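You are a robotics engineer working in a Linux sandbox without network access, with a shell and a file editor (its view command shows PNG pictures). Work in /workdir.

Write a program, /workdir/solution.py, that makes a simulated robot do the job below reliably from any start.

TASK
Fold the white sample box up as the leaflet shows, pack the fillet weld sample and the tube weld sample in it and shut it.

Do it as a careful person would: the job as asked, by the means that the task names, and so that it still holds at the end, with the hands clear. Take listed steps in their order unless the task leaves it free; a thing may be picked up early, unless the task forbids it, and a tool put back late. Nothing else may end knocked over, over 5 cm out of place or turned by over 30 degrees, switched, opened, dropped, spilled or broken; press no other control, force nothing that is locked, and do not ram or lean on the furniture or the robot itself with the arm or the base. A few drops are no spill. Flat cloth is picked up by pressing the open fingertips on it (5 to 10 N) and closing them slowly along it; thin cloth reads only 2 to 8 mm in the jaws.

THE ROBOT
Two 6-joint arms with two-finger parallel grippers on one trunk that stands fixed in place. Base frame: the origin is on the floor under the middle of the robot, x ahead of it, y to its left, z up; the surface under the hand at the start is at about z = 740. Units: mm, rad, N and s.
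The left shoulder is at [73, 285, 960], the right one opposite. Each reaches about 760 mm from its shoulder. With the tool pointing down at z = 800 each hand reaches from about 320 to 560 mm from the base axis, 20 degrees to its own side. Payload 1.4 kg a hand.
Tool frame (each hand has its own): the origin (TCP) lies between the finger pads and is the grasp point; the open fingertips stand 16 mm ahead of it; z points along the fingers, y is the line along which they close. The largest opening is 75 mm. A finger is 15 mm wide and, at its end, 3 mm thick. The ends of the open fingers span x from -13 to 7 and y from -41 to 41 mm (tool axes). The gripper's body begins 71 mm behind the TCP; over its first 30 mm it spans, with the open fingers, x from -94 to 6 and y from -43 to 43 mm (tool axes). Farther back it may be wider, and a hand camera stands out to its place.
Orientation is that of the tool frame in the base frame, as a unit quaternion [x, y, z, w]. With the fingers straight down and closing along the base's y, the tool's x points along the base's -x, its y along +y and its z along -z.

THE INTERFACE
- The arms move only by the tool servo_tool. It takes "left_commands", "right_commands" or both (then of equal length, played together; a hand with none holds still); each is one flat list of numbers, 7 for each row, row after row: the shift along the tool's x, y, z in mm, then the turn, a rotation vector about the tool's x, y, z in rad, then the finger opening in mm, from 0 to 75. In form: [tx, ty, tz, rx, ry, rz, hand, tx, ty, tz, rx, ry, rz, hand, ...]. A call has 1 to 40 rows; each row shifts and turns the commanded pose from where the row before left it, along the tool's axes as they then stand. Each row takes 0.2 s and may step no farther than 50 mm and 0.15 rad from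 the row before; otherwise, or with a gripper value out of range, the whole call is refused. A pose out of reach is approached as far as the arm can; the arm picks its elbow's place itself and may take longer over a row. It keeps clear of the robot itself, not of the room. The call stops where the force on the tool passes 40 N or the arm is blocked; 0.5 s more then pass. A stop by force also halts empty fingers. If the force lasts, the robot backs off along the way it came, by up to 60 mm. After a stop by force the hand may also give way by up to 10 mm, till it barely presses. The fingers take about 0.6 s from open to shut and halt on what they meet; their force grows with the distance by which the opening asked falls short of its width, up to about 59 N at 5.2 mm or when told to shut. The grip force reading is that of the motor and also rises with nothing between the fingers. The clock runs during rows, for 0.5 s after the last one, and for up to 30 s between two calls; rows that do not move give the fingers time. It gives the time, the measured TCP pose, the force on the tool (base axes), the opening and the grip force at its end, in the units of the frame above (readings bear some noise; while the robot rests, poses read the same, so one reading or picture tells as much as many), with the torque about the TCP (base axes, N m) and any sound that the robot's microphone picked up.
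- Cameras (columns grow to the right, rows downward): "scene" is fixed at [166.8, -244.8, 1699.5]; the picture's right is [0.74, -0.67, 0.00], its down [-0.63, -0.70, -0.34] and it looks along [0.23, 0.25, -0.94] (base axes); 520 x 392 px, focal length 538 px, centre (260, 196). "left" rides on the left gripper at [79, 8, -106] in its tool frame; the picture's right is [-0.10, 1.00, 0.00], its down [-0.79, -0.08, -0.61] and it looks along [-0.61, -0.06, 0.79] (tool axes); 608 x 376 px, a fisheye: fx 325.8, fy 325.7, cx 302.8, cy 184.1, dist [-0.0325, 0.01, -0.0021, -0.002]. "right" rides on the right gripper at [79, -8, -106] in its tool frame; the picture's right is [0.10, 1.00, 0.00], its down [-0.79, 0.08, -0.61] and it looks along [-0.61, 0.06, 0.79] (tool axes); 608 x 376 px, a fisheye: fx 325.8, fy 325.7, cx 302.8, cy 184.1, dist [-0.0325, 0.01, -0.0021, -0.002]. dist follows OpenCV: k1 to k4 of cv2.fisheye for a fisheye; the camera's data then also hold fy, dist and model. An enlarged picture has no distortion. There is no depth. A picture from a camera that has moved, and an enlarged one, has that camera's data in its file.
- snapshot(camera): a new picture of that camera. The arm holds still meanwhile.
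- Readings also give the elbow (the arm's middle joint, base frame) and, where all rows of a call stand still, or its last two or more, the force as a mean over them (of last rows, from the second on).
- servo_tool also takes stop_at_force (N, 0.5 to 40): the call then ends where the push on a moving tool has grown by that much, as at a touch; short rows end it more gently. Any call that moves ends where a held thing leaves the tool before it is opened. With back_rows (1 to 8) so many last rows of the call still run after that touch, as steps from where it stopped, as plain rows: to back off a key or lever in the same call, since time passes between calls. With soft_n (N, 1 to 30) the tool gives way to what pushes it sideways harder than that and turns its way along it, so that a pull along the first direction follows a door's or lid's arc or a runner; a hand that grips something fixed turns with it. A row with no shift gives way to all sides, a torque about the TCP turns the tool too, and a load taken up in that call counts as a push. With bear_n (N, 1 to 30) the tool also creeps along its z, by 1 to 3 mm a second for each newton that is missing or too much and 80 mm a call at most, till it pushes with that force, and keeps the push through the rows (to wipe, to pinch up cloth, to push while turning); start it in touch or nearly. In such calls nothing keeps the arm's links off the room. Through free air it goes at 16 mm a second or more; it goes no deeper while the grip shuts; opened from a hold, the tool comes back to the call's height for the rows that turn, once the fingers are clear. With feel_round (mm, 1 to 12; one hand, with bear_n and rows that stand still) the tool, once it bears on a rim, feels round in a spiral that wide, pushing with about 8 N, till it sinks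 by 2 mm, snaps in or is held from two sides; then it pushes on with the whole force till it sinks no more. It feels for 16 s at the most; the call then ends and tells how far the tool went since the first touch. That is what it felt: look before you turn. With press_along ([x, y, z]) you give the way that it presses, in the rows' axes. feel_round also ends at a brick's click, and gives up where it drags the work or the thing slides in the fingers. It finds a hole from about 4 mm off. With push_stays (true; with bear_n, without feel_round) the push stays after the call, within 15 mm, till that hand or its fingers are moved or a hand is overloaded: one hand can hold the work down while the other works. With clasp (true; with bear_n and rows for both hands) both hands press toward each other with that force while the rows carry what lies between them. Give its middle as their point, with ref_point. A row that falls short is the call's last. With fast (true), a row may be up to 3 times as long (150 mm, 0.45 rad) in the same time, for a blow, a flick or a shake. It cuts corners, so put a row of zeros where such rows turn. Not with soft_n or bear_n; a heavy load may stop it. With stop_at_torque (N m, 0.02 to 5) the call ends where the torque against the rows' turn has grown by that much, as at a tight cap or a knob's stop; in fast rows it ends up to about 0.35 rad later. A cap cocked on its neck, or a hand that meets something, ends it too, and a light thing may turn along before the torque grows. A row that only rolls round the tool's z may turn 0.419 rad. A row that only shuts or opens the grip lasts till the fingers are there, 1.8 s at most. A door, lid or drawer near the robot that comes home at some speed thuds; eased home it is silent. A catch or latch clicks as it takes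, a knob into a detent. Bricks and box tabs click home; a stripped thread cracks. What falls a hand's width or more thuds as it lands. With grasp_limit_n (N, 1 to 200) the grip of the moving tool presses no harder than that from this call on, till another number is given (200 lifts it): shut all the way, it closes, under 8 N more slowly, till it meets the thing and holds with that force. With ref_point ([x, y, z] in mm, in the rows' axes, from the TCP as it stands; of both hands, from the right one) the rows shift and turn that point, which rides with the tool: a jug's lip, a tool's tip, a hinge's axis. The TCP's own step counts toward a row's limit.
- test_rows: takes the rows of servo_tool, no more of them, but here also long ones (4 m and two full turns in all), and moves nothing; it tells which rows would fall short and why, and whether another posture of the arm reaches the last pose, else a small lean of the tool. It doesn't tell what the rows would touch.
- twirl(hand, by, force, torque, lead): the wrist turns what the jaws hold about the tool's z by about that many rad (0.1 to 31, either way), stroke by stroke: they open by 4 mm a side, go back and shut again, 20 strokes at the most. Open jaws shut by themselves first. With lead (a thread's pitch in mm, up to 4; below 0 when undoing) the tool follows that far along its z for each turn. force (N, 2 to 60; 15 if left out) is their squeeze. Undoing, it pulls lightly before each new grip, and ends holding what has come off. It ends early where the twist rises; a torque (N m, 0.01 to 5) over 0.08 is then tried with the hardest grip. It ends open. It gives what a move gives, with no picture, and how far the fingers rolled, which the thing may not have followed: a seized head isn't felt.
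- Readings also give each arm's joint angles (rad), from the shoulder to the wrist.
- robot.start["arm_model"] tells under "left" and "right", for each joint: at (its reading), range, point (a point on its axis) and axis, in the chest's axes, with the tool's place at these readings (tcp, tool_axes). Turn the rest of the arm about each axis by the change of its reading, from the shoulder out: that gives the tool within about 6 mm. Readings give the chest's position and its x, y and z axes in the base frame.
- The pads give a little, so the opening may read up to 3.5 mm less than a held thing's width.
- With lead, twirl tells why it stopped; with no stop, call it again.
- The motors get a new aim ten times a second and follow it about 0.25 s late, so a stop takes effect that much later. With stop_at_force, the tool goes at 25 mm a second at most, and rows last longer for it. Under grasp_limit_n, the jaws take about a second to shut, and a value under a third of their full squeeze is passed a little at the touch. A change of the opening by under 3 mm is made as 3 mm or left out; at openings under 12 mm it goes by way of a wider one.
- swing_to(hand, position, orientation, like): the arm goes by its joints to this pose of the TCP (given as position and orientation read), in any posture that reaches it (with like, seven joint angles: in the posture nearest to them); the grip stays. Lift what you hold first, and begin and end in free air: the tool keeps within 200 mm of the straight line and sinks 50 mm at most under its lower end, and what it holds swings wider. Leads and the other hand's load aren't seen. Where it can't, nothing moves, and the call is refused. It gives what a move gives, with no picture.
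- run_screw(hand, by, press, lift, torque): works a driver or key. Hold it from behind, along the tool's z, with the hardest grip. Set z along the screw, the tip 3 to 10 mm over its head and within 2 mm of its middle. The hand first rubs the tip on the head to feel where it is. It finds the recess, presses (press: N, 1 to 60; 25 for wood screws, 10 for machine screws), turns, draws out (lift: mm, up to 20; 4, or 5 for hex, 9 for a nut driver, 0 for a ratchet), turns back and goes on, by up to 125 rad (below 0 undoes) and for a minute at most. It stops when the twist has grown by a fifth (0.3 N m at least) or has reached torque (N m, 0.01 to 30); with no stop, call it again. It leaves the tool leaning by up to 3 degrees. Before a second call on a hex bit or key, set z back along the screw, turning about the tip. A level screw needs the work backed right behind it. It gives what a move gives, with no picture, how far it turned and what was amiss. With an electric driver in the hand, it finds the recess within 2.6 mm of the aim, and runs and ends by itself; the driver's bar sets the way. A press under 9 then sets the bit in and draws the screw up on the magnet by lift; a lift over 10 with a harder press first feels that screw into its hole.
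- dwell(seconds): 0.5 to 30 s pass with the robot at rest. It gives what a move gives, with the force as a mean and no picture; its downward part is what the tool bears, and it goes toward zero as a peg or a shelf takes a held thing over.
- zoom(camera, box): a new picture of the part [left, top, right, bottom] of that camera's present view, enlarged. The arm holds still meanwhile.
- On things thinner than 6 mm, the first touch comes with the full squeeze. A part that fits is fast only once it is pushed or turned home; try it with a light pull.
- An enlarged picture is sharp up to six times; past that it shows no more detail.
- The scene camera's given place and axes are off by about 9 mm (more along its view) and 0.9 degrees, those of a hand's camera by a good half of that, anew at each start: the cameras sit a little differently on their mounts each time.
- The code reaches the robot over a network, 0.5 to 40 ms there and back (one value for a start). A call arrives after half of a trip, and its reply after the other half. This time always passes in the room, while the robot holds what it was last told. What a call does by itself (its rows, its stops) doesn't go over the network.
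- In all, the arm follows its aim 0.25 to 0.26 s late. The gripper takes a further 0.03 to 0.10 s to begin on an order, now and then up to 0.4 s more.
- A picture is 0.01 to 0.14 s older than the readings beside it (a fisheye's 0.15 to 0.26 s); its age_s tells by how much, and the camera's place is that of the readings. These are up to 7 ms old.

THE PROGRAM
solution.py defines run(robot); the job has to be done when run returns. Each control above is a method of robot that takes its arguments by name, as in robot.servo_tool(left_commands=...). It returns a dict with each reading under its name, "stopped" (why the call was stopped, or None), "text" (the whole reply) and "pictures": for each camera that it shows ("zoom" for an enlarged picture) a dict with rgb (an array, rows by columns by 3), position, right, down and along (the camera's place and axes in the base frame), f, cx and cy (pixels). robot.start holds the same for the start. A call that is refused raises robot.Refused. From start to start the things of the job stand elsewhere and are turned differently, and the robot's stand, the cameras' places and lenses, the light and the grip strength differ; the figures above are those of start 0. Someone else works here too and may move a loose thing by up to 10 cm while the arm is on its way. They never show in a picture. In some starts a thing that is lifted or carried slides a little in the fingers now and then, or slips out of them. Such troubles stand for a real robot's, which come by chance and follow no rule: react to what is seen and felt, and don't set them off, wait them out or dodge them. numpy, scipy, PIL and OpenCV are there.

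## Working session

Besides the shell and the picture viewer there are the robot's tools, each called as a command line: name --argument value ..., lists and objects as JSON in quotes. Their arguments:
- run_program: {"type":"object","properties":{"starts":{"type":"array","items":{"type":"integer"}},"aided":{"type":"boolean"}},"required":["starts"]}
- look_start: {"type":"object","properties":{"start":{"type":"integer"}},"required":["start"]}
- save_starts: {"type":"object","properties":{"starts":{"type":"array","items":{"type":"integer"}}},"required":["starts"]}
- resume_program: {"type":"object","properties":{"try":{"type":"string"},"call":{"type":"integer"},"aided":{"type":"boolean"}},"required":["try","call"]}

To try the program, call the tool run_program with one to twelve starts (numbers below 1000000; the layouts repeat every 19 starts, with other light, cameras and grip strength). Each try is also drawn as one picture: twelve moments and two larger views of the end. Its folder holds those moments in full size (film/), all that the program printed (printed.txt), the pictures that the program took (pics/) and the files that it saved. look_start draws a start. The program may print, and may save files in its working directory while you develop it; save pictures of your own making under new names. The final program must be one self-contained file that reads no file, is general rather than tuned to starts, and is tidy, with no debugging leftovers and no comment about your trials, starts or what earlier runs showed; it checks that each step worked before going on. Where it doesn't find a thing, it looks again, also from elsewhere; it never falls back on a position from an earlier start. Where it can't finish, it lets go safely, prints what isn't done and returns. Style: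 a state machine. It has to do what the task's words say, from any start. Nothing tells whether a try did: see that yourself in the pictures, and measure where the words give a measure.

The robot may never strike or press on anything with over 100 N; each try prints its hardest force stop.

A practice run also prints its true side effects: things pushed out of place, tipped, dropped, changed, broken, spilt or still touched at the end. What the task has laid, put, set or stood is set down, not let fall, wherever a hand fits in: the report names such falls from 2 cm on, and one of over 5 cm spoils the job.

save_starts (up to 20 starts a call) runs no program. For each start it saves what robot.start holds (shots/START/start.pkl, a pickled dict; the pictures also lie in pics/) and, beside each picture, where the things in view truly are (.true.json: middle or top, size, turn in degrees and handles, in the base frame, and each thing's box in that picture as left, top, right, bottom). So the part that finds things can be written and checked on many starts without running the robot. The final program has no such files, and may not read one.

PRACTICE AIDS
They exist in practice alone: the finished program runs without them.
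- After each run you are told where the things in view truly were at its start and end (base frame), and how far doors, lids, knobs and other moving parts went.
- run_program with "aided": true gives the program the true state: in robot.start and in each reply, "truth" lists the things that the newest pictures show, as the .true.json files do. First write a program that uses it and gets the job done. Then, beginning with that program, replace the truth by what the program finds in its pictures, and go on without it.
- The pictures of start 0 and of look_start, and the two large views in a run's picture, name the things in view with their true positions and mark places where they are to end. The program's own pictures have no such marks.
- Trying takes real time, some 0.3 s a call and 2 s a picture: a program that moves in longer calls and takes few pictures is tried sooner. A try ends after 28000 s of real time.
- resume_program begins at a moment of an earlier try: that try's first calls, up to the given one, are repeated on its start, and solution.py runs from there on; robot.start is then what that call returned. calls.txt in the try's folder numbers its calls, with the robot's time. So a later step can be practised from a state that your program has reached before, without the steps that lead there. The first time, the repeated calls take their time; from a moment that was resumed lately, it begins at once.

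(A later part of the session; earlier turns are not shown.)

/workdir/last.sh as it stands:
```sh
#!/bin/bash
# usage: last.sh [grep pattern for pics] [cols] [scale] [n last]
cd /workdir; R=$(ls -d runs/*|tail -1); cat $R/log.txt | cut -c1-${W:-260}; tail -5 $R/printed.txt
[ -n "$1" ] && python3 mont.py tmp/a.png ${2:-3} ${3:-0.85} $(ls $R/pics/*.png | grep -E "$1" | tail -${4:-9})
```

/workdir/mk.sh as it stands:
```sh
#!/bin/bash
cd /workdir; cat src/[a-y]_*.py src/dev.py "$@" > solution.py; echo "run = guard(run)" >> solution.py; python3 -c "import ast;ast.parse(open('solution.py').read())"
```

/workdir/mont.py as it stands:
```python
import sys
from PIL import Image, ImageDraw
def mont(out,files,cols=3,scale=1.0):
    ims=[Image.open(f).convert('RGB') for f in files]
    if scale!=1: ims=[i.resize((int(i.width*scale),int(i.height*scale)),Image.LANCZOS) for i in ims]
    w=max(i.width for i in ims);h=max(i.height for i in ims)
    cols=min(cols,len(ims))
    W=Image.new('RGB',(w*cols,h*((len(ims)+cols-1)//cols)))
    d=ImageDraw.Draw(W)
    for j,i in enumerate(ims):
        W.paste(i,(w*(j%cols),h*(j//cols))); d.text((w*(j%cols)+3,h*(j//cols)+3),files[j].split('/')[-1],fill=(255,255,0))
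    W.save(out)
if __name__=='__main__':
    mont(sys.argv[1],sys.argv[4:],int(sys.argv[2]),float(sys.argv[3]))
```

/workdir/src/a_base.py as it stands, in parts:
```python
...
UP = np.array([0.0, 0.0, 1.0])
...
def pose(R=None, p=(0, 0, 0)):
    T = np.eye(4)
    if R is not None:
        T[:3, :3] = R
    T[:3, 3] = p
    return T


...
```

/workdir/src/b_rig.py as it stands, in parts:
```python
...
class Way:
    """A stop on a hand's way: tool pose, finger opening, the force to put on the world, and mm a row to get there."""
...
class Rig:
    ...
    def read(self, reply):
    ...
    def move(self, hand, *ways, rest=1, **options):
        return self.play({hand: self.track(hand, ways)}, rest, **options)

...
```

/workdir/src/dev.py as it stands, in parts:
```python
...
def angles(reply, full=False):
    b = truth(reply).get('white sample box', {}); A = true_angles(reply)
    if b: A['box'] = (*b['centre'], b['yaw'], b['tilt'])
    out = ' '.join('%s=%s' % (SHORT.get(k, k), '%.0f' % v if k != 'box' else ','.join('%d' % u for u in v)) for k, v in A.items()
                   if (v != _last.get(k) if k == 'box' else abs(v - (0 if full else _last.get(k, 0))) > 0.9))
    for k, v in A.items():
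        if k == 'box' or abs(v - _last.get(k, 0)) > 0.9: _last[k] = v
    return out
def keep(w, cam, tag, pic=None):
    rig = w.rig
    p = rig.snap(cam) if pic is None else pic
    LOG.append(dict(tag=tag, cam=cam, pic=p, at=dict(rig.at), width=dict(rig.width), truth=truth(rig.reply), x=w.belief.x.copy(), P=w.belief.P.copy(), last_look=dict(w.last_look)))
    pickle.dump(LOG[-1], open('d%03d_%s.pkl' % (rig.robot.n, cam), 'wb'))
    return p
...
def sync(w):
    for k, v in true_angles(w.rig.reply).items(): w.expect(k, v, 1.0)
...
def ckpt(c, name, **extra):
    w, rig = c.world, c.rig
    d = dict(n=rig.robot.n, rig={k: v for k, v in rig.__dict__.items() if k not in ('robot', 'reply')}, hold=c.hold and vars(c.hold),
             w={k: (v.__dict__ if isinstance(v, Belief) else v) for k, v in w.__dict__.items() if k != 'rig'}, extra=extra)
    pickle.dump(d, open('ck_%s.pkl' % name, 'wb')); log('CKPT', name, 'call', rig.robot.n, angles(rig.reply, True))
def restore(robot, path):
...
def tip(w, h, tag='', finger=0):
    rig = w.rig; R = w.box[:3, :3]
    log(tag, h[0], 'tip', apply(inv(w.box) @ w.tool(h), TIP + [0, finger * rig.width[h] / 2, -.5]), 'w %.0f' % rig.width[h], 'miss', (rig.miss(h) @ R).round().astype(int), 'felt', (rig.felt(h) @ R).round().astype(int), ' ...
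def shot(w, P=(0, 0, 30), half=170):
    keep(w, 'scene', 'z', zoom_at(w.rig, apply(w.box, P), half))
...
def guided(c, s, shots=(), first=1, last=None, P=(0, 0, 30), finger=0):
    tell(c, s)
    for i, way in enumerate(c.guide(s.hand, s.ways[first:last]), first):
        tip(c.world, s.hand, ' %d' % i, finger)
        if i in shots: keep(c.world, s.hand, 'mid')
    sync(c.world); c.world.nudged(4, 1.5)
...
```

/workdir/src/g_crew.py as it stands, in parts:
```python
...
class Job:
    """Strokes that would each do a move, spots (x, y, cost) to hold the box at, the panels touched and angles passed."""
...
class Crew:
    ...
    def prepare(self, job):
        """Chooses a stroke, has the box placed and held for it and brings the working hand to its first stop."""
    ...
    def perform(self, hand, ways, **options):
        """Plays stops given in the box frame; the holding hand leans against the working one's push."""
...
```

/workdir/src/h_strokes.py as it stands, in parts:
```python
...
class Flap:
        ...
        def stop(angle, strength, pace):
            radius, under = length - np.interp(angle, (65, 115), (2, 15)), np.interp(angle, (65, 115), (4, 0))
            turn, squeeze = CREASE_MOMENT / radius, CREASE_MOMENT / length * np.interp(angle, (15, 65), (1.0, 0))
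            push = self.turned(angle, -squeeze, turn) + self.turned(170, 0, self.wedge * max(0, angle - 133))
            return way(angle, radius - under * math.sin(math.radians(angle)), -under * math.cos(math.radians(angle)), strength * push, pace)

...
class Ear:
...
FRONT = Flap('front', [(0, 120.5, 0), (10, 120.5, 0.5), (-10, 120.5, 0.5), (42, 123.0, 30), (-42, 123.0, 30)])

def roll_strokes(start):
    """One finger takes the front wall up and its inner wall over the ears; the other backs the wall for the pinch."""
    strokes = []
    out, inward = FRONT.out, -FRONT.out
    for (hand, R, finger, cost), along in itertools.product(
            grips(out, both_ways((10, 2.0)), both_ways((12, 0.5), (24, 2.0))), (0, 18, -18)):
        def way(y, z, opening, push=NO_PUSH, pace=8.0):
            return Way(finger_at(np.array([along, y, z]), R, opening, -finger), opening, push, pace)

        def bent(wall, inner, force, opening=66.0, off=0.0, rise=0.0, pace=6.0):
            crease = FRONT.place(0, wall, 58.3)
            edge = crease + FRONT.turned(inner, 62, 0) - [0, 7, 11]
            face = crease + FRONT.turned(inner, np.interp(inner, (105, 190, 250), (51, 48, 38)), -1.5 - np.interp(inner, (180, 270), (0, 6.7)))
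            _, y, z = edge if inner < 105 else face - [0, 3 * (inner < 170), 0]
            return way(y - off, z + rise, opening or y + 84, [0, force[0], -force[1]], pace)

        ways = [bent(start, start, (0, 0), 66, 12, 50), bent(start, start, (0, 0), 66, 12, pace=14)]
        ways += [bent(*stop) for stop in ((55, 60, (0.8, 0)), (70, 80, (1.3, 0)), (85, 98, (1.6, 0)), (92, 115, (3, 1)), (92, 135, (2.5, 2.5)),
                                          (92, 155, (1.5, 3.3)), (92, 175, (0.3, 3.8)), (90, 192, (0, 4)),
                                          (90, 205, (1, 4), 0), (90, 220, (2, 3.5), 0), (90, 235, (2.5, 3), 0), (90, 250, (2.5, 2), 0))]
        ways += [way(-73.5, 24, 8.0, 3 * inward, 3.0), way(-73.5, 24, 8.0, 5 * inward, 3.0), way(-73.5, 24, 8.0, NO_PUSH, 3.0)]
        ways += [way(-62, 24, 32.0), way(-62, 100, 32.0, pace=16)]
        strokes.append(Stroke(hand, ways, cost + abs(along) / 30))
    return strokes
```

```bash
cd /workdir && W=150 ./last.sh "left|right" 4 0.6 8 | grep -v "  look"
```

```text
  RESEED, share 0.40
stroke right z[  0   2 -10] x[-10  -2   0] hold [25. 45.] z[ -2  -3 -10] felt [ -0.   0. -20.]
 5 r tip [ -15.1 -184.6    4.8] w 32 miss [-1 -1 -2] felt [ 0  2 -3] | S+=82 S-=77 be+=78 be-=78 fe+=81 fe-=76 box=295,16,741,35,0
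 10 r tip [ -11.  -183.6   16.4] w 32 miss [-2  1 -2] felt [0 2 0] | F=5 T=2 I=2
 15 r tip [-11.5 -89.8 117.9] w 32 miss [-2 -1 -5] felt [ 1  2 -2] | S+=81 S-=76 fe+=85 fe-=83 F=70 T=9 I=8
 20 r tip [ -15.5 -176.    44.4] w 32 miss [ 2  1 -1] felt [ 1  0 -1] | fe+=81 fe-=76 F=27 T=1 I=1
 22 r tip [ -12.3 -186.5   88.5] w 32 miss [-1  2 -2] felt [ 0  0 -1] | 
CKPT front call 186 S+=81 S-=76 be+=78 be-=78 fe+=81 fe-=76 F=26
DRAG [ 50. -35.   0.]
  -> box=330,-8,742,36,0
  RESEED, share 0.41
CKPT preroll call 204 S+=81 S-=76 be+=78 be-=78 fe+=81 fe-=76 F=27 box=330,-8,741,36,0
stroke right z[  0   0 -10] x[-10   0   0] hold [35. 35.] z[ 3 -5 -8] felt [  2.   0. -24.]
 1 r tip [  16.2 -209.2   45.3] w 66 miss [ 2  1 -1] felt [0 0 1] | 
 2 r tip [  15.3 -149.7   91.3] w 66 miss [ 3 -3  1] felt [0 0 0] | 
 3 r tip [  16.8 -114.5  105.6] w 66 miss [ 1 -5  1] felt [0 0 1] | 
 4 r tip [ 20.7 -80.  111.5] w 66 miss [-3 -5 -1] felt [ 0  0 -1] | 
 5 r tip [ 17.7 -54.9 104.8] w 66 miss [ 0 -7  2] felt [0 0 0] | 
 6 r tip [ 15.8 -46.8  90.4] w 66 miss [ 2 -1  6] felt [0 0 1] | 
 7 r tip [ 17.4 -43.9  81.3] w 66 miss [1 5 0] felt [0 0 0] | 
 8 r tip [ 17.7 -40.8  62. ] w 66 miss [0 9 3] felt [0 0 1] | box=330,-7,741,36,0
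 9 r tip [ 19.  -42.4  54.7] w 66 miss [-1  8 -3] felt [ 0  0 -1] | 
 10 r tip [ 17.1 -37.2  43. ] w 45 miss [ 1 -2  1] felt [0 0 0] | fe+=85
 11 r tip [ 19.2 -40.4  38. ] w 38 miss [-1 -5 -2] felt [0 0 0] | fe+=91
 12 r tip [ 18.1 -48.   32.6] w 30 miss [ 0 -5 -2] felt [0 0 0] | 
 13 r tip [ 16.8 -59.9  29.8] w 22 miss [ 1 -2 -3] felt [0 0 1] | fe+=88
 14 r tip [ 17.6 -71.4  29.6] w 8 miss [ 0 -2 -5] felt [0 0 2] | fe+=90
 15 r tip [ 17.9 -67.3  29.1] w 8 miss [ 0 -6 -5] felt [0 1 1] | fe+=92
 16 r tip [ 15.6 -72.5  24.7] w 8 miss [ 2 -1 -1] felt [0 0 1] | fe+=89
 17 r tip [ 15.8 -61.5  24.6] w 32 miss [ 2  0 -1] felt [0 0 1] | fe+=81
 18 r tip [ 17.1 -62.3  99.5] w 32 miss [1 1 1] felt [0 0 1] | 
CKPT roll call 228 S+=81 S-=76 be+=78 be-=78 fe+=81 fe-=76 F=27
```

```bash
cd /workdir
python3 - <<'EOF'
p='src/h_strokes.py'; s=open(p).read()
s=s.replace('''        ways += [bent(*stop) for stop in ((55, 60, (0.8, 0)), (70, 80, (1.3, 0)), (85, 98, (1.6, 0)), (92''','''        ways += [bent(a, a + (a - start) / 4, (a / 55, 0)) for a in np.linspace(start, 85, 6)]
        ways += [bent(*stop) for stop in ((92''')
open(p,'w').write(s)
EOF
cat > exp9.py <<'EOF'


def run(robot):
    c, w, rig = restore(robot, '039/preroll')
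    s = c.prepare(Job(roll_strokes(w.angles['front']), [(x, y, y / 100) for x in (-35, 0, 35) for y in (15, 35, 55)], FRONT.panels + ['front ear+', 'front ear-'], [{'front': 90}, {'front': 90, 'top': 90}]))
    guided(c, s, shots=(7, 10, 12, 14, 16, 19), finger=np.sign(s.ways[0].T[1, 1]))
    ckpt(c, 'roll'); keep(w, s.hand, '')
EOF
./mk.sh exp9.py
```

```text
(no output)
```

resume_program --try "039_start1" --call 204 --aided true

```text
start 1: the program ran to its end; ended at 618 s after 30 calls; force stops 0; side effects: sample box is still touched; picture: runs/040_start1/film.png
truly, at the start (base frame, mm): white sample box middle [375.0, 14.0, 741.0], turned 35.0 degrees; fillet weld sample middle [452.0, -250.0, 749.0], turned 143.0 degrees; white sample box inside top [374.0, 16.0, 743.0], turned 35.0 degrees; tube weld sample middle [317.0, -239.0, 751.0], turned -115.0 degrees; white sample box left back ear middle [227.0, 41.0, 741.0], turned to 0.0 degrees (shut 90.0, open 0.0); white sample box back wall middle [311.0, 105.0, 741.0], turned to -0.0 degrees (shut 90.0, open 0.0); white sample box left side middle [289.0, -47.0, 741.0], turned to -0.0 degrees (shut 90.0, open 0.0); white sample box left lid wing middle [171.0, 139.0, 741.0], turned to 0.0 degrees (shut 90.0, open 0.0); white sample box lid middle [249.0, 191.0, 741.0], turned to 0.0 degrees (shut 90.0, open 0.0); white sample box right back ear middle [398.0, 163.0, 741.0], turned to 0.0 degrees (shut 90.0, open 0.0); white sample box left front ear middle [351.0, -134.0, 741.0], turned to -0.0 degrees (shut 90.0, open 0.0); white sample box right side middle [461.0, 76.0, 741.0], turned to -0.0 degrees (shut 90.0, open 0.0); white sample box front wall middle [439.0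, -76.0, 741.0], turned to -0.0 degrees (shut 90.0, open 0.0); white sample box right lid wing middle [324.0, 248.0, 741.0], turned to 0.0 degrees (shut 90.0, open 0.0); white sample box wall top middle [458.0, -102.0, 741.0], turned to -0.0 degrees (shut 90.0, open 0.0); white sample box inner wall middle [476.0, -128.0, 741.0], turned to -0.0 degrees (shut 90.0, open 0.0)
truly, at the end (base frame, mm): white sample box middle [330.0, -7.0, 741.0], turned 36.0 degrees; fillet weld sample middle [458.0, -185.0, 749.0], turned 144.0 degrees; white sample box inside top [329.0, -6.0, 743.0], turned 36.0 degrees; tube weld sample middle [317.0, -239.0, 751.0], turned -115.0 degrees; white sample box inner wall middle [391.0, -91.0, 818.0], turned to 47.4 degrees (shut 90.0, open 0.0); white sample box right back ear middle [321.0, 91.0, 774.0], turned to 77.7 degrees (shut 90.0, open 0.0); white sample box right side middle [394.0, 40.0, 770.0], turned to 83.3 degrees (shut 90.0, open 0.0); white sample box wall top middle [400.0, -102.0, 791.0], turned to 22.9 degrees (shut 90.0, open 0.0); white sample box back wall middle [264.0, 82.0, 741.0], turned to 0.0 degrees (shut 90.0, open 0.0); white sample box right front ear middle [419.0, -43.0, 774.0], turned to 82.2 degrees (shut 90.0, open 0.0); white sample box front wall middle [389.0, -87.0, 765.0], turned to 52.2 degrees (shut 90.0, open 0.0); white sample box left back ear middle [238.0, 30.0, 774.0], turned to 77.8 degrees (shut 90.0, open 0.0); white sample box left front ear middle [337.0, -104.0, 774.0], turned to 82.1 degrees (shut 90.0, open 0.0); white sample box left side middle [265.0, -55.0, 770.0], turned to 83.2 degrees (shut 90.0, open 0.0); white sample box lid middle [202.0, 167.0, 742.0], turned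 to -0.0 degrees (shut 90.0, open 0.0); white sample box right lid wing middle [276.0, 226.0, 742.0], turned to 0.1 degrees (shut 90.0, open 0.0)
truly, parts that move: white sample box left back ear turns from 90 (shut) to 0 (open) degrees: 0 at the start, 0 to 77.9 on the way, 77.8 at the end; white sample box back wall turns from 90 (shut) to 0 (open) degrees: -0 at the start, -1 to -0 on the way, 0 at the end; white sample box left side turns from 90 (shut) to 0 (open) degrees: -0 at the start, -0 to 83.2 on the way, 83.2 at the end; white sample box left lid wing turns from 90 (shut) to 0 (open) degrees: 0 at the start, 0 to 0 on the way, 0 at the end; white sample box lid turns from 90 (shut) to 0 (open) degrees: 0 at the start, 0 to 0.8 on the way, -0 at the end; white sample box right back ear turns from 90 (shut) to 0 (open) degrees: 0 at the start, 0 to 77.8 on the way, 77.7 at the end; white sample box left front ear turns from 90 (shut) to 0 (open) degrees: -0 at the start, -0 to 106.4 on the way, 82.1 at the end; white sample box right side turns from 90 (shut) to 0 (open) degrees: -0 at the start, -0 to 83.3 on the way, 83.3 at the end
```

```bash
cd /workdir && W=150 ./last.sh "left|right" 4 0.6 8 | grep -v "  look"
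```

```text
  RESEED, share 0.41
stroke right z[  0   0 -10] x[-10   0   0] hold [35. 35.] z[ 3 -5 -8] felt [  2.   0. -25.]
 1 r tip [  15.2 -208.3   46.9] w 66 miss [ 3  0 -2] felt [0 0 1] | S+=81 S-=76 be+=78 be-=78 fe+=81 fe-=76 F=27 box=330,-8,741,36,0
 2 r tip [  13.4 -196.    42.3] w 66 miss [4 0 2] felt [1 0 1] | 
 3 r tip [  15.6 -181.5   68.8] w 66 miss [ 2  1 -1] felt [1 1 2] | F=38 box=330,-7,741,36,0
 4 r tip [  16.5 -161.9   89.3] w 66 miss [ 2  1 -3] felt [1 1 2] | F=49 T=2 I=2
 5 r tip [  16.7 -136.   105.2] w 66 miss [ 1 -1 -5] felt [1 1 1] | fe+=83 fe-=80 F=61 T=4 I=4
 6 r tip [  16.9 -110.5  113.4] w 66 miss [ 1  0 -5] felt [1 1 0] | fe+=86 fe-=84 F=72 T=6 I=6
 7 r tip [ 18.5 -80.6 114.5] w 66 miss [ 0 -3 -5] felt [ 0  1 -2] | fe+=89 fe-=88 F=86
 8 r tip [ 19.2 -58.4 108.6] w 66 miss [-1 -4 -2] felt [ 0  2 -1] | fe-=100 F=93 T=13 I=11
 9 r tip [ 19.1 -43.6  97.6] w 66 miss [-1 -4 -1] felt [ 0  1 -2] | fe-=101 T=30 I=14
 10 r tip [ 18.2 -37.5  83.6] w 66 miss [ 0 -1 -1] felt [ 0  0 -2] | S-=78 fe-=106 T=48
 11 r tip [ 18.5 -35.2  74.1] w 66 miss [ 0  4 -8] felt [ 0 -1 -5] | S-=79 fe-=106 T=46 I=30
 12 r tip [ 18.5 -37.1  65.4] w 66 miss [  0   3 -13] felt [ 0 -2 -9] | T=31 I=58
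 13 r tip [ 18.1 -34.7  62.5] w 45 miss [  0  -3 -18] felt [  0  -2 -14] | S-=80 fe-=105 T=29 I=63
 14 r tip [ 18.4 -39.6  60.6] w 40 miss [  0  -4 -24] felt [  1  -2 -16] | fe-=104 T=24 I=71
 15 r tip [ 18.5 -47.8  59.9] w 33 miss [  0  -4 -29] felt [  2  -3 -18] | fe-=101 T=12 I=87
 16 r tip [ 18.8 -55.7  60.4] w 26 miss [  0  -4 -33] felt [  2  -3 -19] | S-=82 fe-=100 F=92 T=10 I=91
 17 r tip [ 19.8 -68.5  63.7] w 11 miss [ -1  -3 -40] felt [  3  -2 -19] | S+=83 S-=82 fe-=102 T=31 I=69
 18 r tip [ 19.8 -65.1  63.6] w 11 miss [ -1  -6 -39] felt [  4   0 -18] | fe-=104 T=32 I=68
 19 r tip [ 19.1 -67.6  63.8] w 11 miss [ -1  -4 -40] felt [  1  -1 -15] | 
 20 r tip [ 19.2 -64.3  63.5] w 32 miss [ -1   2 -40] felt [  1   0 -14] | T=35 I=65
 21 r tip [ 16.7 -66.   99.6] w 32 miss [1 4 0] felt [0 0 1] | fe-=82 F=52 T=23 I=47
CKPT roll call 233 S+=83 S-=83 be+=78 be-=78 fe-=82 F=52 T=23 I=47
```

```bash
cd /workdir
python3 - <<'EOF'
p='src/h_strokes.py'; s=open(p).read()
s=s.replace('def roll_strokes(start):','def roll_strokes(start, curl):')
s=s.replace('''        ways = [bent(start, start, (0, 0), 66, 12, 50), bent(start, start, (0, 0), 66, 12, pace=14)]
        ways += [bent(a, a + (a - start) / 4, (a / 55, 0)) for a in np.linspace(start, 85, 6)]
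        ways += [bent(*stop) for stop in ((92, 115, (3, 1)), (92, 135, (2.5, 2.5)),
                                          (92, 155, (1.5, 3.3)), (92, 175, (0.3, 3.8)), (90, 192, (0, 4)),
                                          (90, 205, (1, 4), 0), (90, 220, (2, 3.5), 0), (90, 235, (2.5, 3), 0), (90, 250, (2.5, 2), 0))]''','''        ways = [bent(start, start + curl, (0, 0), 66, 12, 50), bent(start, start + curl, (0, 0), 66, 12, pace=14)]
        ways += [bent(a, a + curl + (a - start) / 4, (a / 55, 0)) for a in np.linspace(start, 85, 6)]
        ways += [bent(*stop) for stop in ((92, 115, (3, 1)), (92, 135, (2.5, 2.5)), (92, 155, (1.5, 3.3)), (92, 175, (0.3, 3.8)), (90, 192, (0, 4)),
                                          (90, 205, (1, 4), 0), (90, 220, (2, 3.5), 0), (90, 235, (2.5, 3), 0), (90, 250, (2.5, 2), 0))
                 if stop[1] > 100 + curl]''')
open(p,'w').write(s)
EOF
cat > exp9.py <<'EOF'


def run(robot):
    c, w, rig = restore(robot, '040/roll')
    rig.move('right', Way(pose(p=45 * UP) @ rig.goal['right'])); sync(w); A = w.angles
    s = c.prepare(Job(roll_strokes(A['front'], A['top'] + A['inner']), [(x, y, y / 100) for x in (-35, 0, 35) for y in (15, 35, 55)], FRONT.panels + ['front ear+', 'front ear-'], [{'front': 90}, {'front': 90, 'top': 90}]))
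    guided(c, s, shots=(7, 9, 11, 13, 16, 18), finger=np.sign(s.ways[0].T[1, 1]))
    ckpt(c, 'roll'); keep(w, s.hand, '')
EOF
./mk.sh exp9.py
```

```text
(no output)
```

resume_program --try "040_start1" --call 233 --aided true

```text
start 1: the program ran to its end; ended at 662 s after 34 calls; force stops 0; side effects: sample box is still touched; picture: runs/041_start1/film.png
truly, at the start (base frame, mm): white sample box middle [375.0, 14.0, 741.0], turned 35.0 degrees; fillet weld sample middle [452.0, -250.0, 749.0], turned 143.0 degrees; white sample box inside top [374.0, 16.0, 743.0], turned 35.0 degrees; tube weld sample middle [317.0, -239.0, 751.0], turned -115.0 degrees; white sample box left back ear middle [227.0, 41.0, 741.0], turned to 0.0 degrees (shut 90.0, open 0.0); white sample box back wall middle [311.0, 105.0, 741.0], turned to -0.0 degrees (shut 90.0, open 0.0); white sample box left side middle [289.0, -47.0, 741.0], turned to -0.0 degrees (shut 90.0, open 0.0); white sample box left lid wing middle [171.0, 139.0, 741.0], turned to 0.0 degrees (shut 90.0, open 0.0); white sample box lid middle [249.0, 191.0, 741.0], turned to 0.0 degrees (shut 90.0, open 0.0); white sample box right back ear middle [398.0, 163.0, 741.0], turned to 0.0 degrees (shut 90.0, open 0.0); white sample box left front ear middle [351.0, -134.0, 741.0], turned to -0.0 degrees (shut 90.0, open 0.0); white sample box right side middle [461.0, 76.0, 741.0], turned to -0.0 degrees (shut 90.0, open 0.0); white sample box front wall middle [439.0, -76.0, 741.0], turned to -0.0 degrees (shut 90.0, open 0.0); white sample box right lid wing middle [324.0, 248.0, 741.0], turned to 0.0 degrees (shut 90.0, open 0.0); white sample box wall top middle [458.0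, -102.0, 741.0], turned to -0.0 degrees (shut 90.0, open 0.0); white sample box inner wall middle [476.0, -128.0, 741.0], turned to -0.0 degrees (shut 90.0, open 0.0)
truly, at the end (base frame, mm): white sample box middle [329.0, -7.0, 741.0], turned 36.0 degrees; fillet weld sample middle [458.0, -185.0, 749.0], turned 144.0 degrees; white sample box inside top [328.0, -5.0, 743.0], turned 36.0 degrees; tube weld sample middle [317.0, -239.0, 751.0], turned -115.0 degrees; white sample box inner wall middle [385.0, -83.0, 809.0], turned to 70.6 degrees (shut 90.0, open 0.0); white sample box right back ear middle [319.0, 90.0, 772.0], turned to 77.7 degrees (shut 90.0, open 0.0); white sample box wall top middle [399.0, -102.0, 791.0], turned to 25.5 degrees (shut 90.0, open 0.0); white sample box right side middle [392.0, 39.0, 771.0], turned to 87.4 degrees (shut 90.0, open 0.0); white sample box left back ear middle [238.0, 31.0, 773.0], turned to 77.8 degrees (shut 90.0, open 0.0); white sample box left side middle [265.0, -54.0, 771.0], turned to 84.1 degrees (shut 90.0, open 0.0); white sample box back wall middle [264.0, 83.0, 741.0], turned to 0.0 degrees (shut 90.0, open 0.0); white sample box front wall middle [388.0, -87.0, 765.0], turned to 52.4 degrees (shut 90.0, open 0.0); white sample box right front ear middle [416.0, -43.0, 772.0], turned to 85.4 degrees (shut 90.0, open 0.0); white sample box left front ear middle [337.0, -103.0, 773.0], turned to 82.9 degrees (shut 90.0, open 0.0); white sample box lid middle [201.0, 168.0, 741.0], turned to -0.0 degrees (shut 90.0, open 0.0); white sample box right lid wing middle [276.0, 226.0, 742.0], turned to 0.1 degrees (shut 90.0, open 0.0)
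truly, parts that move: white sample box left back ear turns from 90 (shut) to 0 (open) degrees: 0 at the start, 0 to 77.8 on the way, 77.8 at the end; white sample box back wall turns from 90 (shut) to 0 (open) degrees: -0 at the start, -0 to -0 on the way, 0 at the end; white sample box left side turns from 90 (shut) to 0 (open) degrees: -0 at the start, -0 to 87.4 on the way, 84.1 at the end; white sample box left lid wing turns from 90 (shut) to 0 (open) degrees: 0 at the start, 0 to 0 on the way, 0 at the end; white sample box lid turns from 90 (shut) to 0 (open) degrees: 0 at the start, 0 to 0 on the way, -0 at the end; white sample box right back ear turns from 90 (shut) to 0 (open) degrees: 0 at the start, 0 to 77.7 on the way, 77.7 at the end; white sample box left front ear turns from 90 (shut) to 0 (open) degrees: -0 at the start, -0 to 106.4 on the way, 82.9 at the end; white sample box right side turns from 90 (shut) to 0 (open) degrees: -0 at the start, -0 to 87.4 on the way, 87.4 at the end
```

```bash
cd /workdir && W=150 ./last.sh "left|right" 4 0.6 8 | grep -v "  look"
```

```text
  RESEED, share 0.31
stroke right z[  0   2 -10] x[-10   0   0] hold [ 0. 15.] z[-3 -5 -8] felt [ -1.   1. -20.]
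 1 r tip [  -2.3 -105.8   91.8] w 66 miss [ 2 -1 -1] felt [0 0 2] | S+=83 S-=83 be+=78 be-=78 fe+=82 fe-=82 F=52 T=23 I=47 box=330,-7,741,36,0
 2 r tip [ -2.3 -92.4  91.9] w 66 miss [ 2 -2 -1] felt [0 0 1] | F=55 I=50
 3 r tip [ -2.2 -83.3  92.8] w 66 miss [ 2  0 -2] felt [0 0 0] | fe+=84 fe-=84 F=60
 4 r tip [ -2.  -72.8  91. ] w 66 miss [ 2  0 -2] felt [ 0  0 -1] | S+=82 S-=82 fe+=85 fe-=84 F=65 T=24 I=52
 5 r tip [ -1.4 -61.3  86.9] w 66 miss [ 1 -1 -2] felt [ 0  0 -1] | fe+=86 fe-=86 F=71 T=26 I=55
 6 r tip [ -1.1 -50.8  81.9] w 66 miss [ 1 -1 -1] felt [ 0  0 -1] | fe+=87 fe-=87 F=77 T=27 I=57
 7 r tip [ -1.  -42.9  76.7] w 66 miss [ 1  0 -2] felt [ 0  0 -1] | F=80 T=29 I=60
 8 r tip [ -1.1 -35.8  60.7] w 66 miss [1 4 4] felt [ 0  0 -3] | fe+=89 fe-=94 F=85 T=33 I=70
 9 r tip [ -1.  -35.3  56.1] w 66 miss [ 1  1 -4] felt [ 0 -1 -4] | S-=83 fe+=91 fe-=99 F=89 T=30 I=75
 10 r tip [ -1.3 -37.4  44.4] w 46 miss [ 1 -1  0] felt [ 0  0 -5] | S-=84 fe+=89 fe-=89 T=32 I=90
   !! call 255 servo_tool stopped in row 3 (right hand): the held thing left the tool; the commanded pose is now the measured one :: stopped in row 3 
 11 r tip [ -2.2 -45.3  42. ] w 37 miss [0 0 0] felt [0 0 0] | S+=83 T=30 I=100 box=330,-7,742,36,0
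 12 r tip [ -1.2 -50.8  40.4] w 31 miss [  1  -3 -11] felt [ 1  1 -4] | T=31 I=106 box=329,-7,741,36,0
 13 r tip [ -1.3 -58.7  39.1] w 23 miss [  1  -3 -13] felt [ 1  1 -5] | S+=85 S-=85 T=37 I=112
 14 r tip [ -0.9 -66.4  37.6] w 15 miss [  1  -4 -13] felt [ 2  2 -5] | S+=87 S-=87 T=46 I=118
 15 r tip [ -0.8 -67.6  36.6] w 11 miss [  1  -4 -13] felt [ 2  5 -7] | F=90 T=49 I=123
 16 r tip [ -1.2 -70.8  36.9] w 11 miss [  1  -1 -13] felt [ 1  1 -3] | 
 17 r tip [  1.7 -57.2  36.1] w 32 miss [ -2  -4 -12] felt [ 0  0 -3] | F=88 T=38 I=109
 18 r tip [  4.2 -60.7 105.2] w 32 miss [-4 -1 -5] felt [ 0  0 -2] | S-=84 fe+=85 fe-=83 F=52 T=26 I=71
CKPT roll call 266 S+=87 S-=84 be+=78 be-=78 fe+=85 fe-=83 F=52 T=26 I=71
```

```bash
cd /workdir
cat > exp9.py <<'EOF'


def run(robot):
    c, w, rig = restore(robot, '040/roll')
    rig.move('right', Way(pose(p=45 * UP) @ rig.goal['right'])); sync(w); A = w.angles
    s = c.prepare(Job(roll_strokes(A['front'], A['top'] + A['inner']), [(x, y, y / 100) for x in (-35, 0, 35) for y in (15, 35, 55)], FRONT.panels + ['front ear+', 'front ear-'], [{'front': 90}, {'front': 90, 'top': 90}]))
    for way in s.ways[12:14]: way.push = way.push - 5 * UP
    guided(c, s, last=15, first=1, finger=np.sign(s.ways[0].T[1, 1]))
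    ckpt(c, 'pinch', T=s.ways[14].T); T = s.ways[14].T
    for op, push in ((4, 0), (0, 0), (0, 10), (0, 20)):
        c.perform('right', [Way(T, op, -push * UP)], rest=4); tip(w, 'right', 'sq %d %d %.0f' % (op, push, rig.squeeze['right']))
    keep(w, 'right', ''); shot(w, (0, -70, 30), 110)
    ckpt(c, 'squeezed', T=T)
    for op, z in ((0, 0), (16, 0), (30, 0), (30, 70)):
        c.perform('right', [Way(pose(p=z * UP) @ T, op)], rest=3); tip(w, 'right', 'open %d' % op)
    keep(w, 'right', ''); shot(w, (0, -70, 30), 110); ckpt(c, 'open')
EOF
./mk.sh exp9.py
```

```text
(no output)
```

resume_program --try "040_start1" --call 233 --aided true

```text
start 1: the program ran to its end; ended at 669 s after 31 calls; force stops 0; side effects: sample box is still touched; sample box front is still touched; sample box inner is still touched; picture: runs/042_start1/film.png
truly, at the start (base frame, mm): white sample box middle [375.0, 14.0, 741.0], turned 35.0 degrees; fillet weld sample middle [452.0, -250.0, 749.0], turned 143.0 degrees; white sample box inside top [374.0, 16.0, 743.0], turned 35.0 degrees; tube weld sample middle [317.0, -239.0, 751.0], turned -115.0 degrees; white sample box left back ear middle [227.0, 41.0, 741.0], turned to 0.0 degrees (shut 90.0, open 0.0); white sample box back wall middle [311.0, 105.0, 741.0], turned to -0.0 degrees (shut 90.0, open 0.0); white sample box left side middle [289.0, -47.0, 741.0], turned to -0.0 degrees (shut 90.0, open 0.0); white sample box left lid wing middle [171.0, 139.0, 741.0], turned to 0.0 degrees (shut 90.0, open 0.0); white sample box lid middle [249.0, 191.0, 741.0], turned to 0.0 degrees (shut 90.0, open 0.0); white sample box right back ear middle [398.0, 163.0, 741.0], turned to 0.0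 degrees (shut 90.0, open 0.0); white sample box left front ear middle [351.0, -134.0, 741.0], turned to -0.0 degrees (shut 90.0, open 0.0); white sample box right side middle [461.0, 76.0, 741.0], turned to -0.0 degrees (shut 90.0, open 0.0); white sample box front wall middle [439.0, -76.0, 741.0], turned to -0.0 degrees (shut 90.0, open 0.0); white sample box right lid wing middle [324.0, 248.0, 741.0], turned to 0.0 degrees (shut 90.0, open 0.0); white sample box wall top middle [458.0, -102.0, 741.0], turned to -0.0 degrees (shut 90.0, open 0.0); white sample box inner wall middle [476.0, -128.0, 741.0], turned to -0.0 degrees (shut 90.0, open 0.0)
truly, at the end (base frame, mm): white sample box middle [330.0, -7.0, 741.0], turned 36.0 degrees; fillet weld sample middle [458.0, -185.0, 749.0], turned 144.0 degrees; white sample box inside top [329.0, -6.0, 743.0], turned 36.0 degrees; tube weld sample middle [317.0, -239.0, 751.0], turned -115.0 degrees; white sample box inner wall middle [371.0, -64.0, 776.0], turned to 115.2 degrees (shut 90.0, open 0.0); white sample box front wall middle [378.0, -73.0, 771.0], turned to 89.7 degrees (shut 90.0, open 0.0); white sample box wall top middle [377.0, -71.0, 802.0], turned to 52.1 degrees (shut 90.0, open 0.0); white sample box left front ear middle [338.0, -99.0, 772.0], turned to 89.6 degrees (shut 90.0, open 0.0); white sample box right front ear middle [415.0, -42.0, 772.0], turned to 89.6 degrees (shut 90.0, open 0.0); white sample box right back ear middle [319.0, 90.0, 772.0], turned to 77.7 degrees (shut 90.0, open 0.0); white sample box left back ear middle [240.0, 32.0, 772.0], turned to 77.8 degrees (shut 90.0, open 0.0); white sample box right side middle [392.0, 39.0, 771.0], turned to 87.8 degrees (shut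 90.0, open 0.0); white sample box left side middle [267.0, -53.0, 771.0], turned to 87.8 degrees (shut 90.0, open 0.0); white sample box back wall middle [264.0, 82.0, 741.0], turned to 0.0 degrees (shut 90.0, open 0.0); white sample box lid middle [202.0, 167.0, 741.0], turned to -0.0 degrees (shut 90.0, open 0.0); white sample box right lid wing middle [275.0, 225.0, 742.0], turned to 0.1 degrees (shut 90.0, open 0.0)
truly, parts that move: white sample box left back ear turns from 90 (shut) to 0 (open) degrees: 0 at the start, 0 to 77.8 on the way, 77.8 at the end; white sample box back wall turns from 90 (shut) to 0 (open) degrees: -0 at the start, -0.1 to -0 on the way, 0 at the end; white sample box left side turns from 90 (shut) to 0 (open) degrees: -0 at the start, -0 to 87.8 on the way, 87.8 at the end; white sample box left lid wing turns from 90 (shut) to 0 (open) degrees: 0 at the start, 0 to 0 on the way, 0 at the end; white sample box lid turns from 90 (shut) to 0 (open) degrees: 0 at the start, 0 to 0.1 on the way, -0 at the end; white sample box right back ear turns from 90 (shut) to 0 (open) degrees: 0 at the start, 0 to 77.7 on the way, 77.7 at the end; white sample box left front ear turns from 90 (shut) to 0 (open) degrees: -0 at the start, -0 to 95.9 on the way, 89.6 at the end; white sample box right side turns from 90 (shut) to 0 (open) degrees: -0 at the start, -0 to 87.8 on the way, 87.8 at the end
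```

```bash
cd /workdir && W=190 ./last.sh "zoom|right" 2 0.9 4 | grep -v "  look" | tail -22
```

```text
 12 r tip [ -2.1 -50.9  35.8] w 31 miss [ 2 -2 -6] felt [  0   1 -10] | S+=85 S-=85 T=35 I=107
 13 r tip [ -1.7 -59.7  33. ] w 23 miss [ 2 -2 -6] felt [ 0  1 -9] | S+=86 S-=86 F=89 T=42 I=112
 14 r tip [ -1.8 -69.7  31. ] w 12 miss [ 2 -2 -7] felt [ 0  2 -2] | S+=87 S-=87 F=90 T=50 I=123
CKPT pinch call 256 S+=87 S-=87 be+=78 be-=78 fe+=90 fe-=90 F=90 T=50 I=123
sq 4 0 60 r tip [ -1.6 -77.2  30. ] w 11 miss [ 1 -1 -7] felt [1 1 1] | T=53 box=330,-7,742,36,0
sq 0 0 59 r tip [ -1.5 -77.3  30. ] w 11 miss [ 1 -1 -7] felt [1 2 1] | 
sq 0 10 59 r tip [ -1.6 -77.4  28.7] w 11 miss [ 1 -1 -6] felt [ 1  1 -8] | T=54
sq 0 20 59 r tip [ -1.8 -77.9  27.7] w 10 miss [ 2  0 -5] felt [  1   1 -19] | I=122
CKPT squeezed call 262 S+=88 S-=88 be+=78 be-=78 fe+=90 fe-=90 F=90 T=55 I=122
open 0 r tip [ -1.5 -77.7  29.7] w 10 miss [ 1  0 -7] felt [1 2 1] | T=55
   !! call 264 servo_tool None :: right hand out of reach, approached as far as the arm can: row 1 (row 1: the arm can't take that pose from this posture; short by 0.0 mm and 0.122 rad)
Traceback (most recent call last):
  File "solution.py", line 1514, in run
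    try: f(robot)
         ~^^^^^^^
  File "solution.py", line 1544, in run
    c.perform('right', [Way(pose(p=z * UP) @ T, op)], rest=3); tip(w, 'right', 'open %d' % op)
    ~~~~~~~~~^^^^^^^^^^^^^^^^^^^^^^^^^^^^^^^^^^^^^^^^^^^^^^^^
  File "solution.py", line 1215, in perform
    raise Trouble(f'the {hand} hand was stopped at its work: {stop}')
<run_path>.Trouble: the right hand was stopped at its work: out of reach
```

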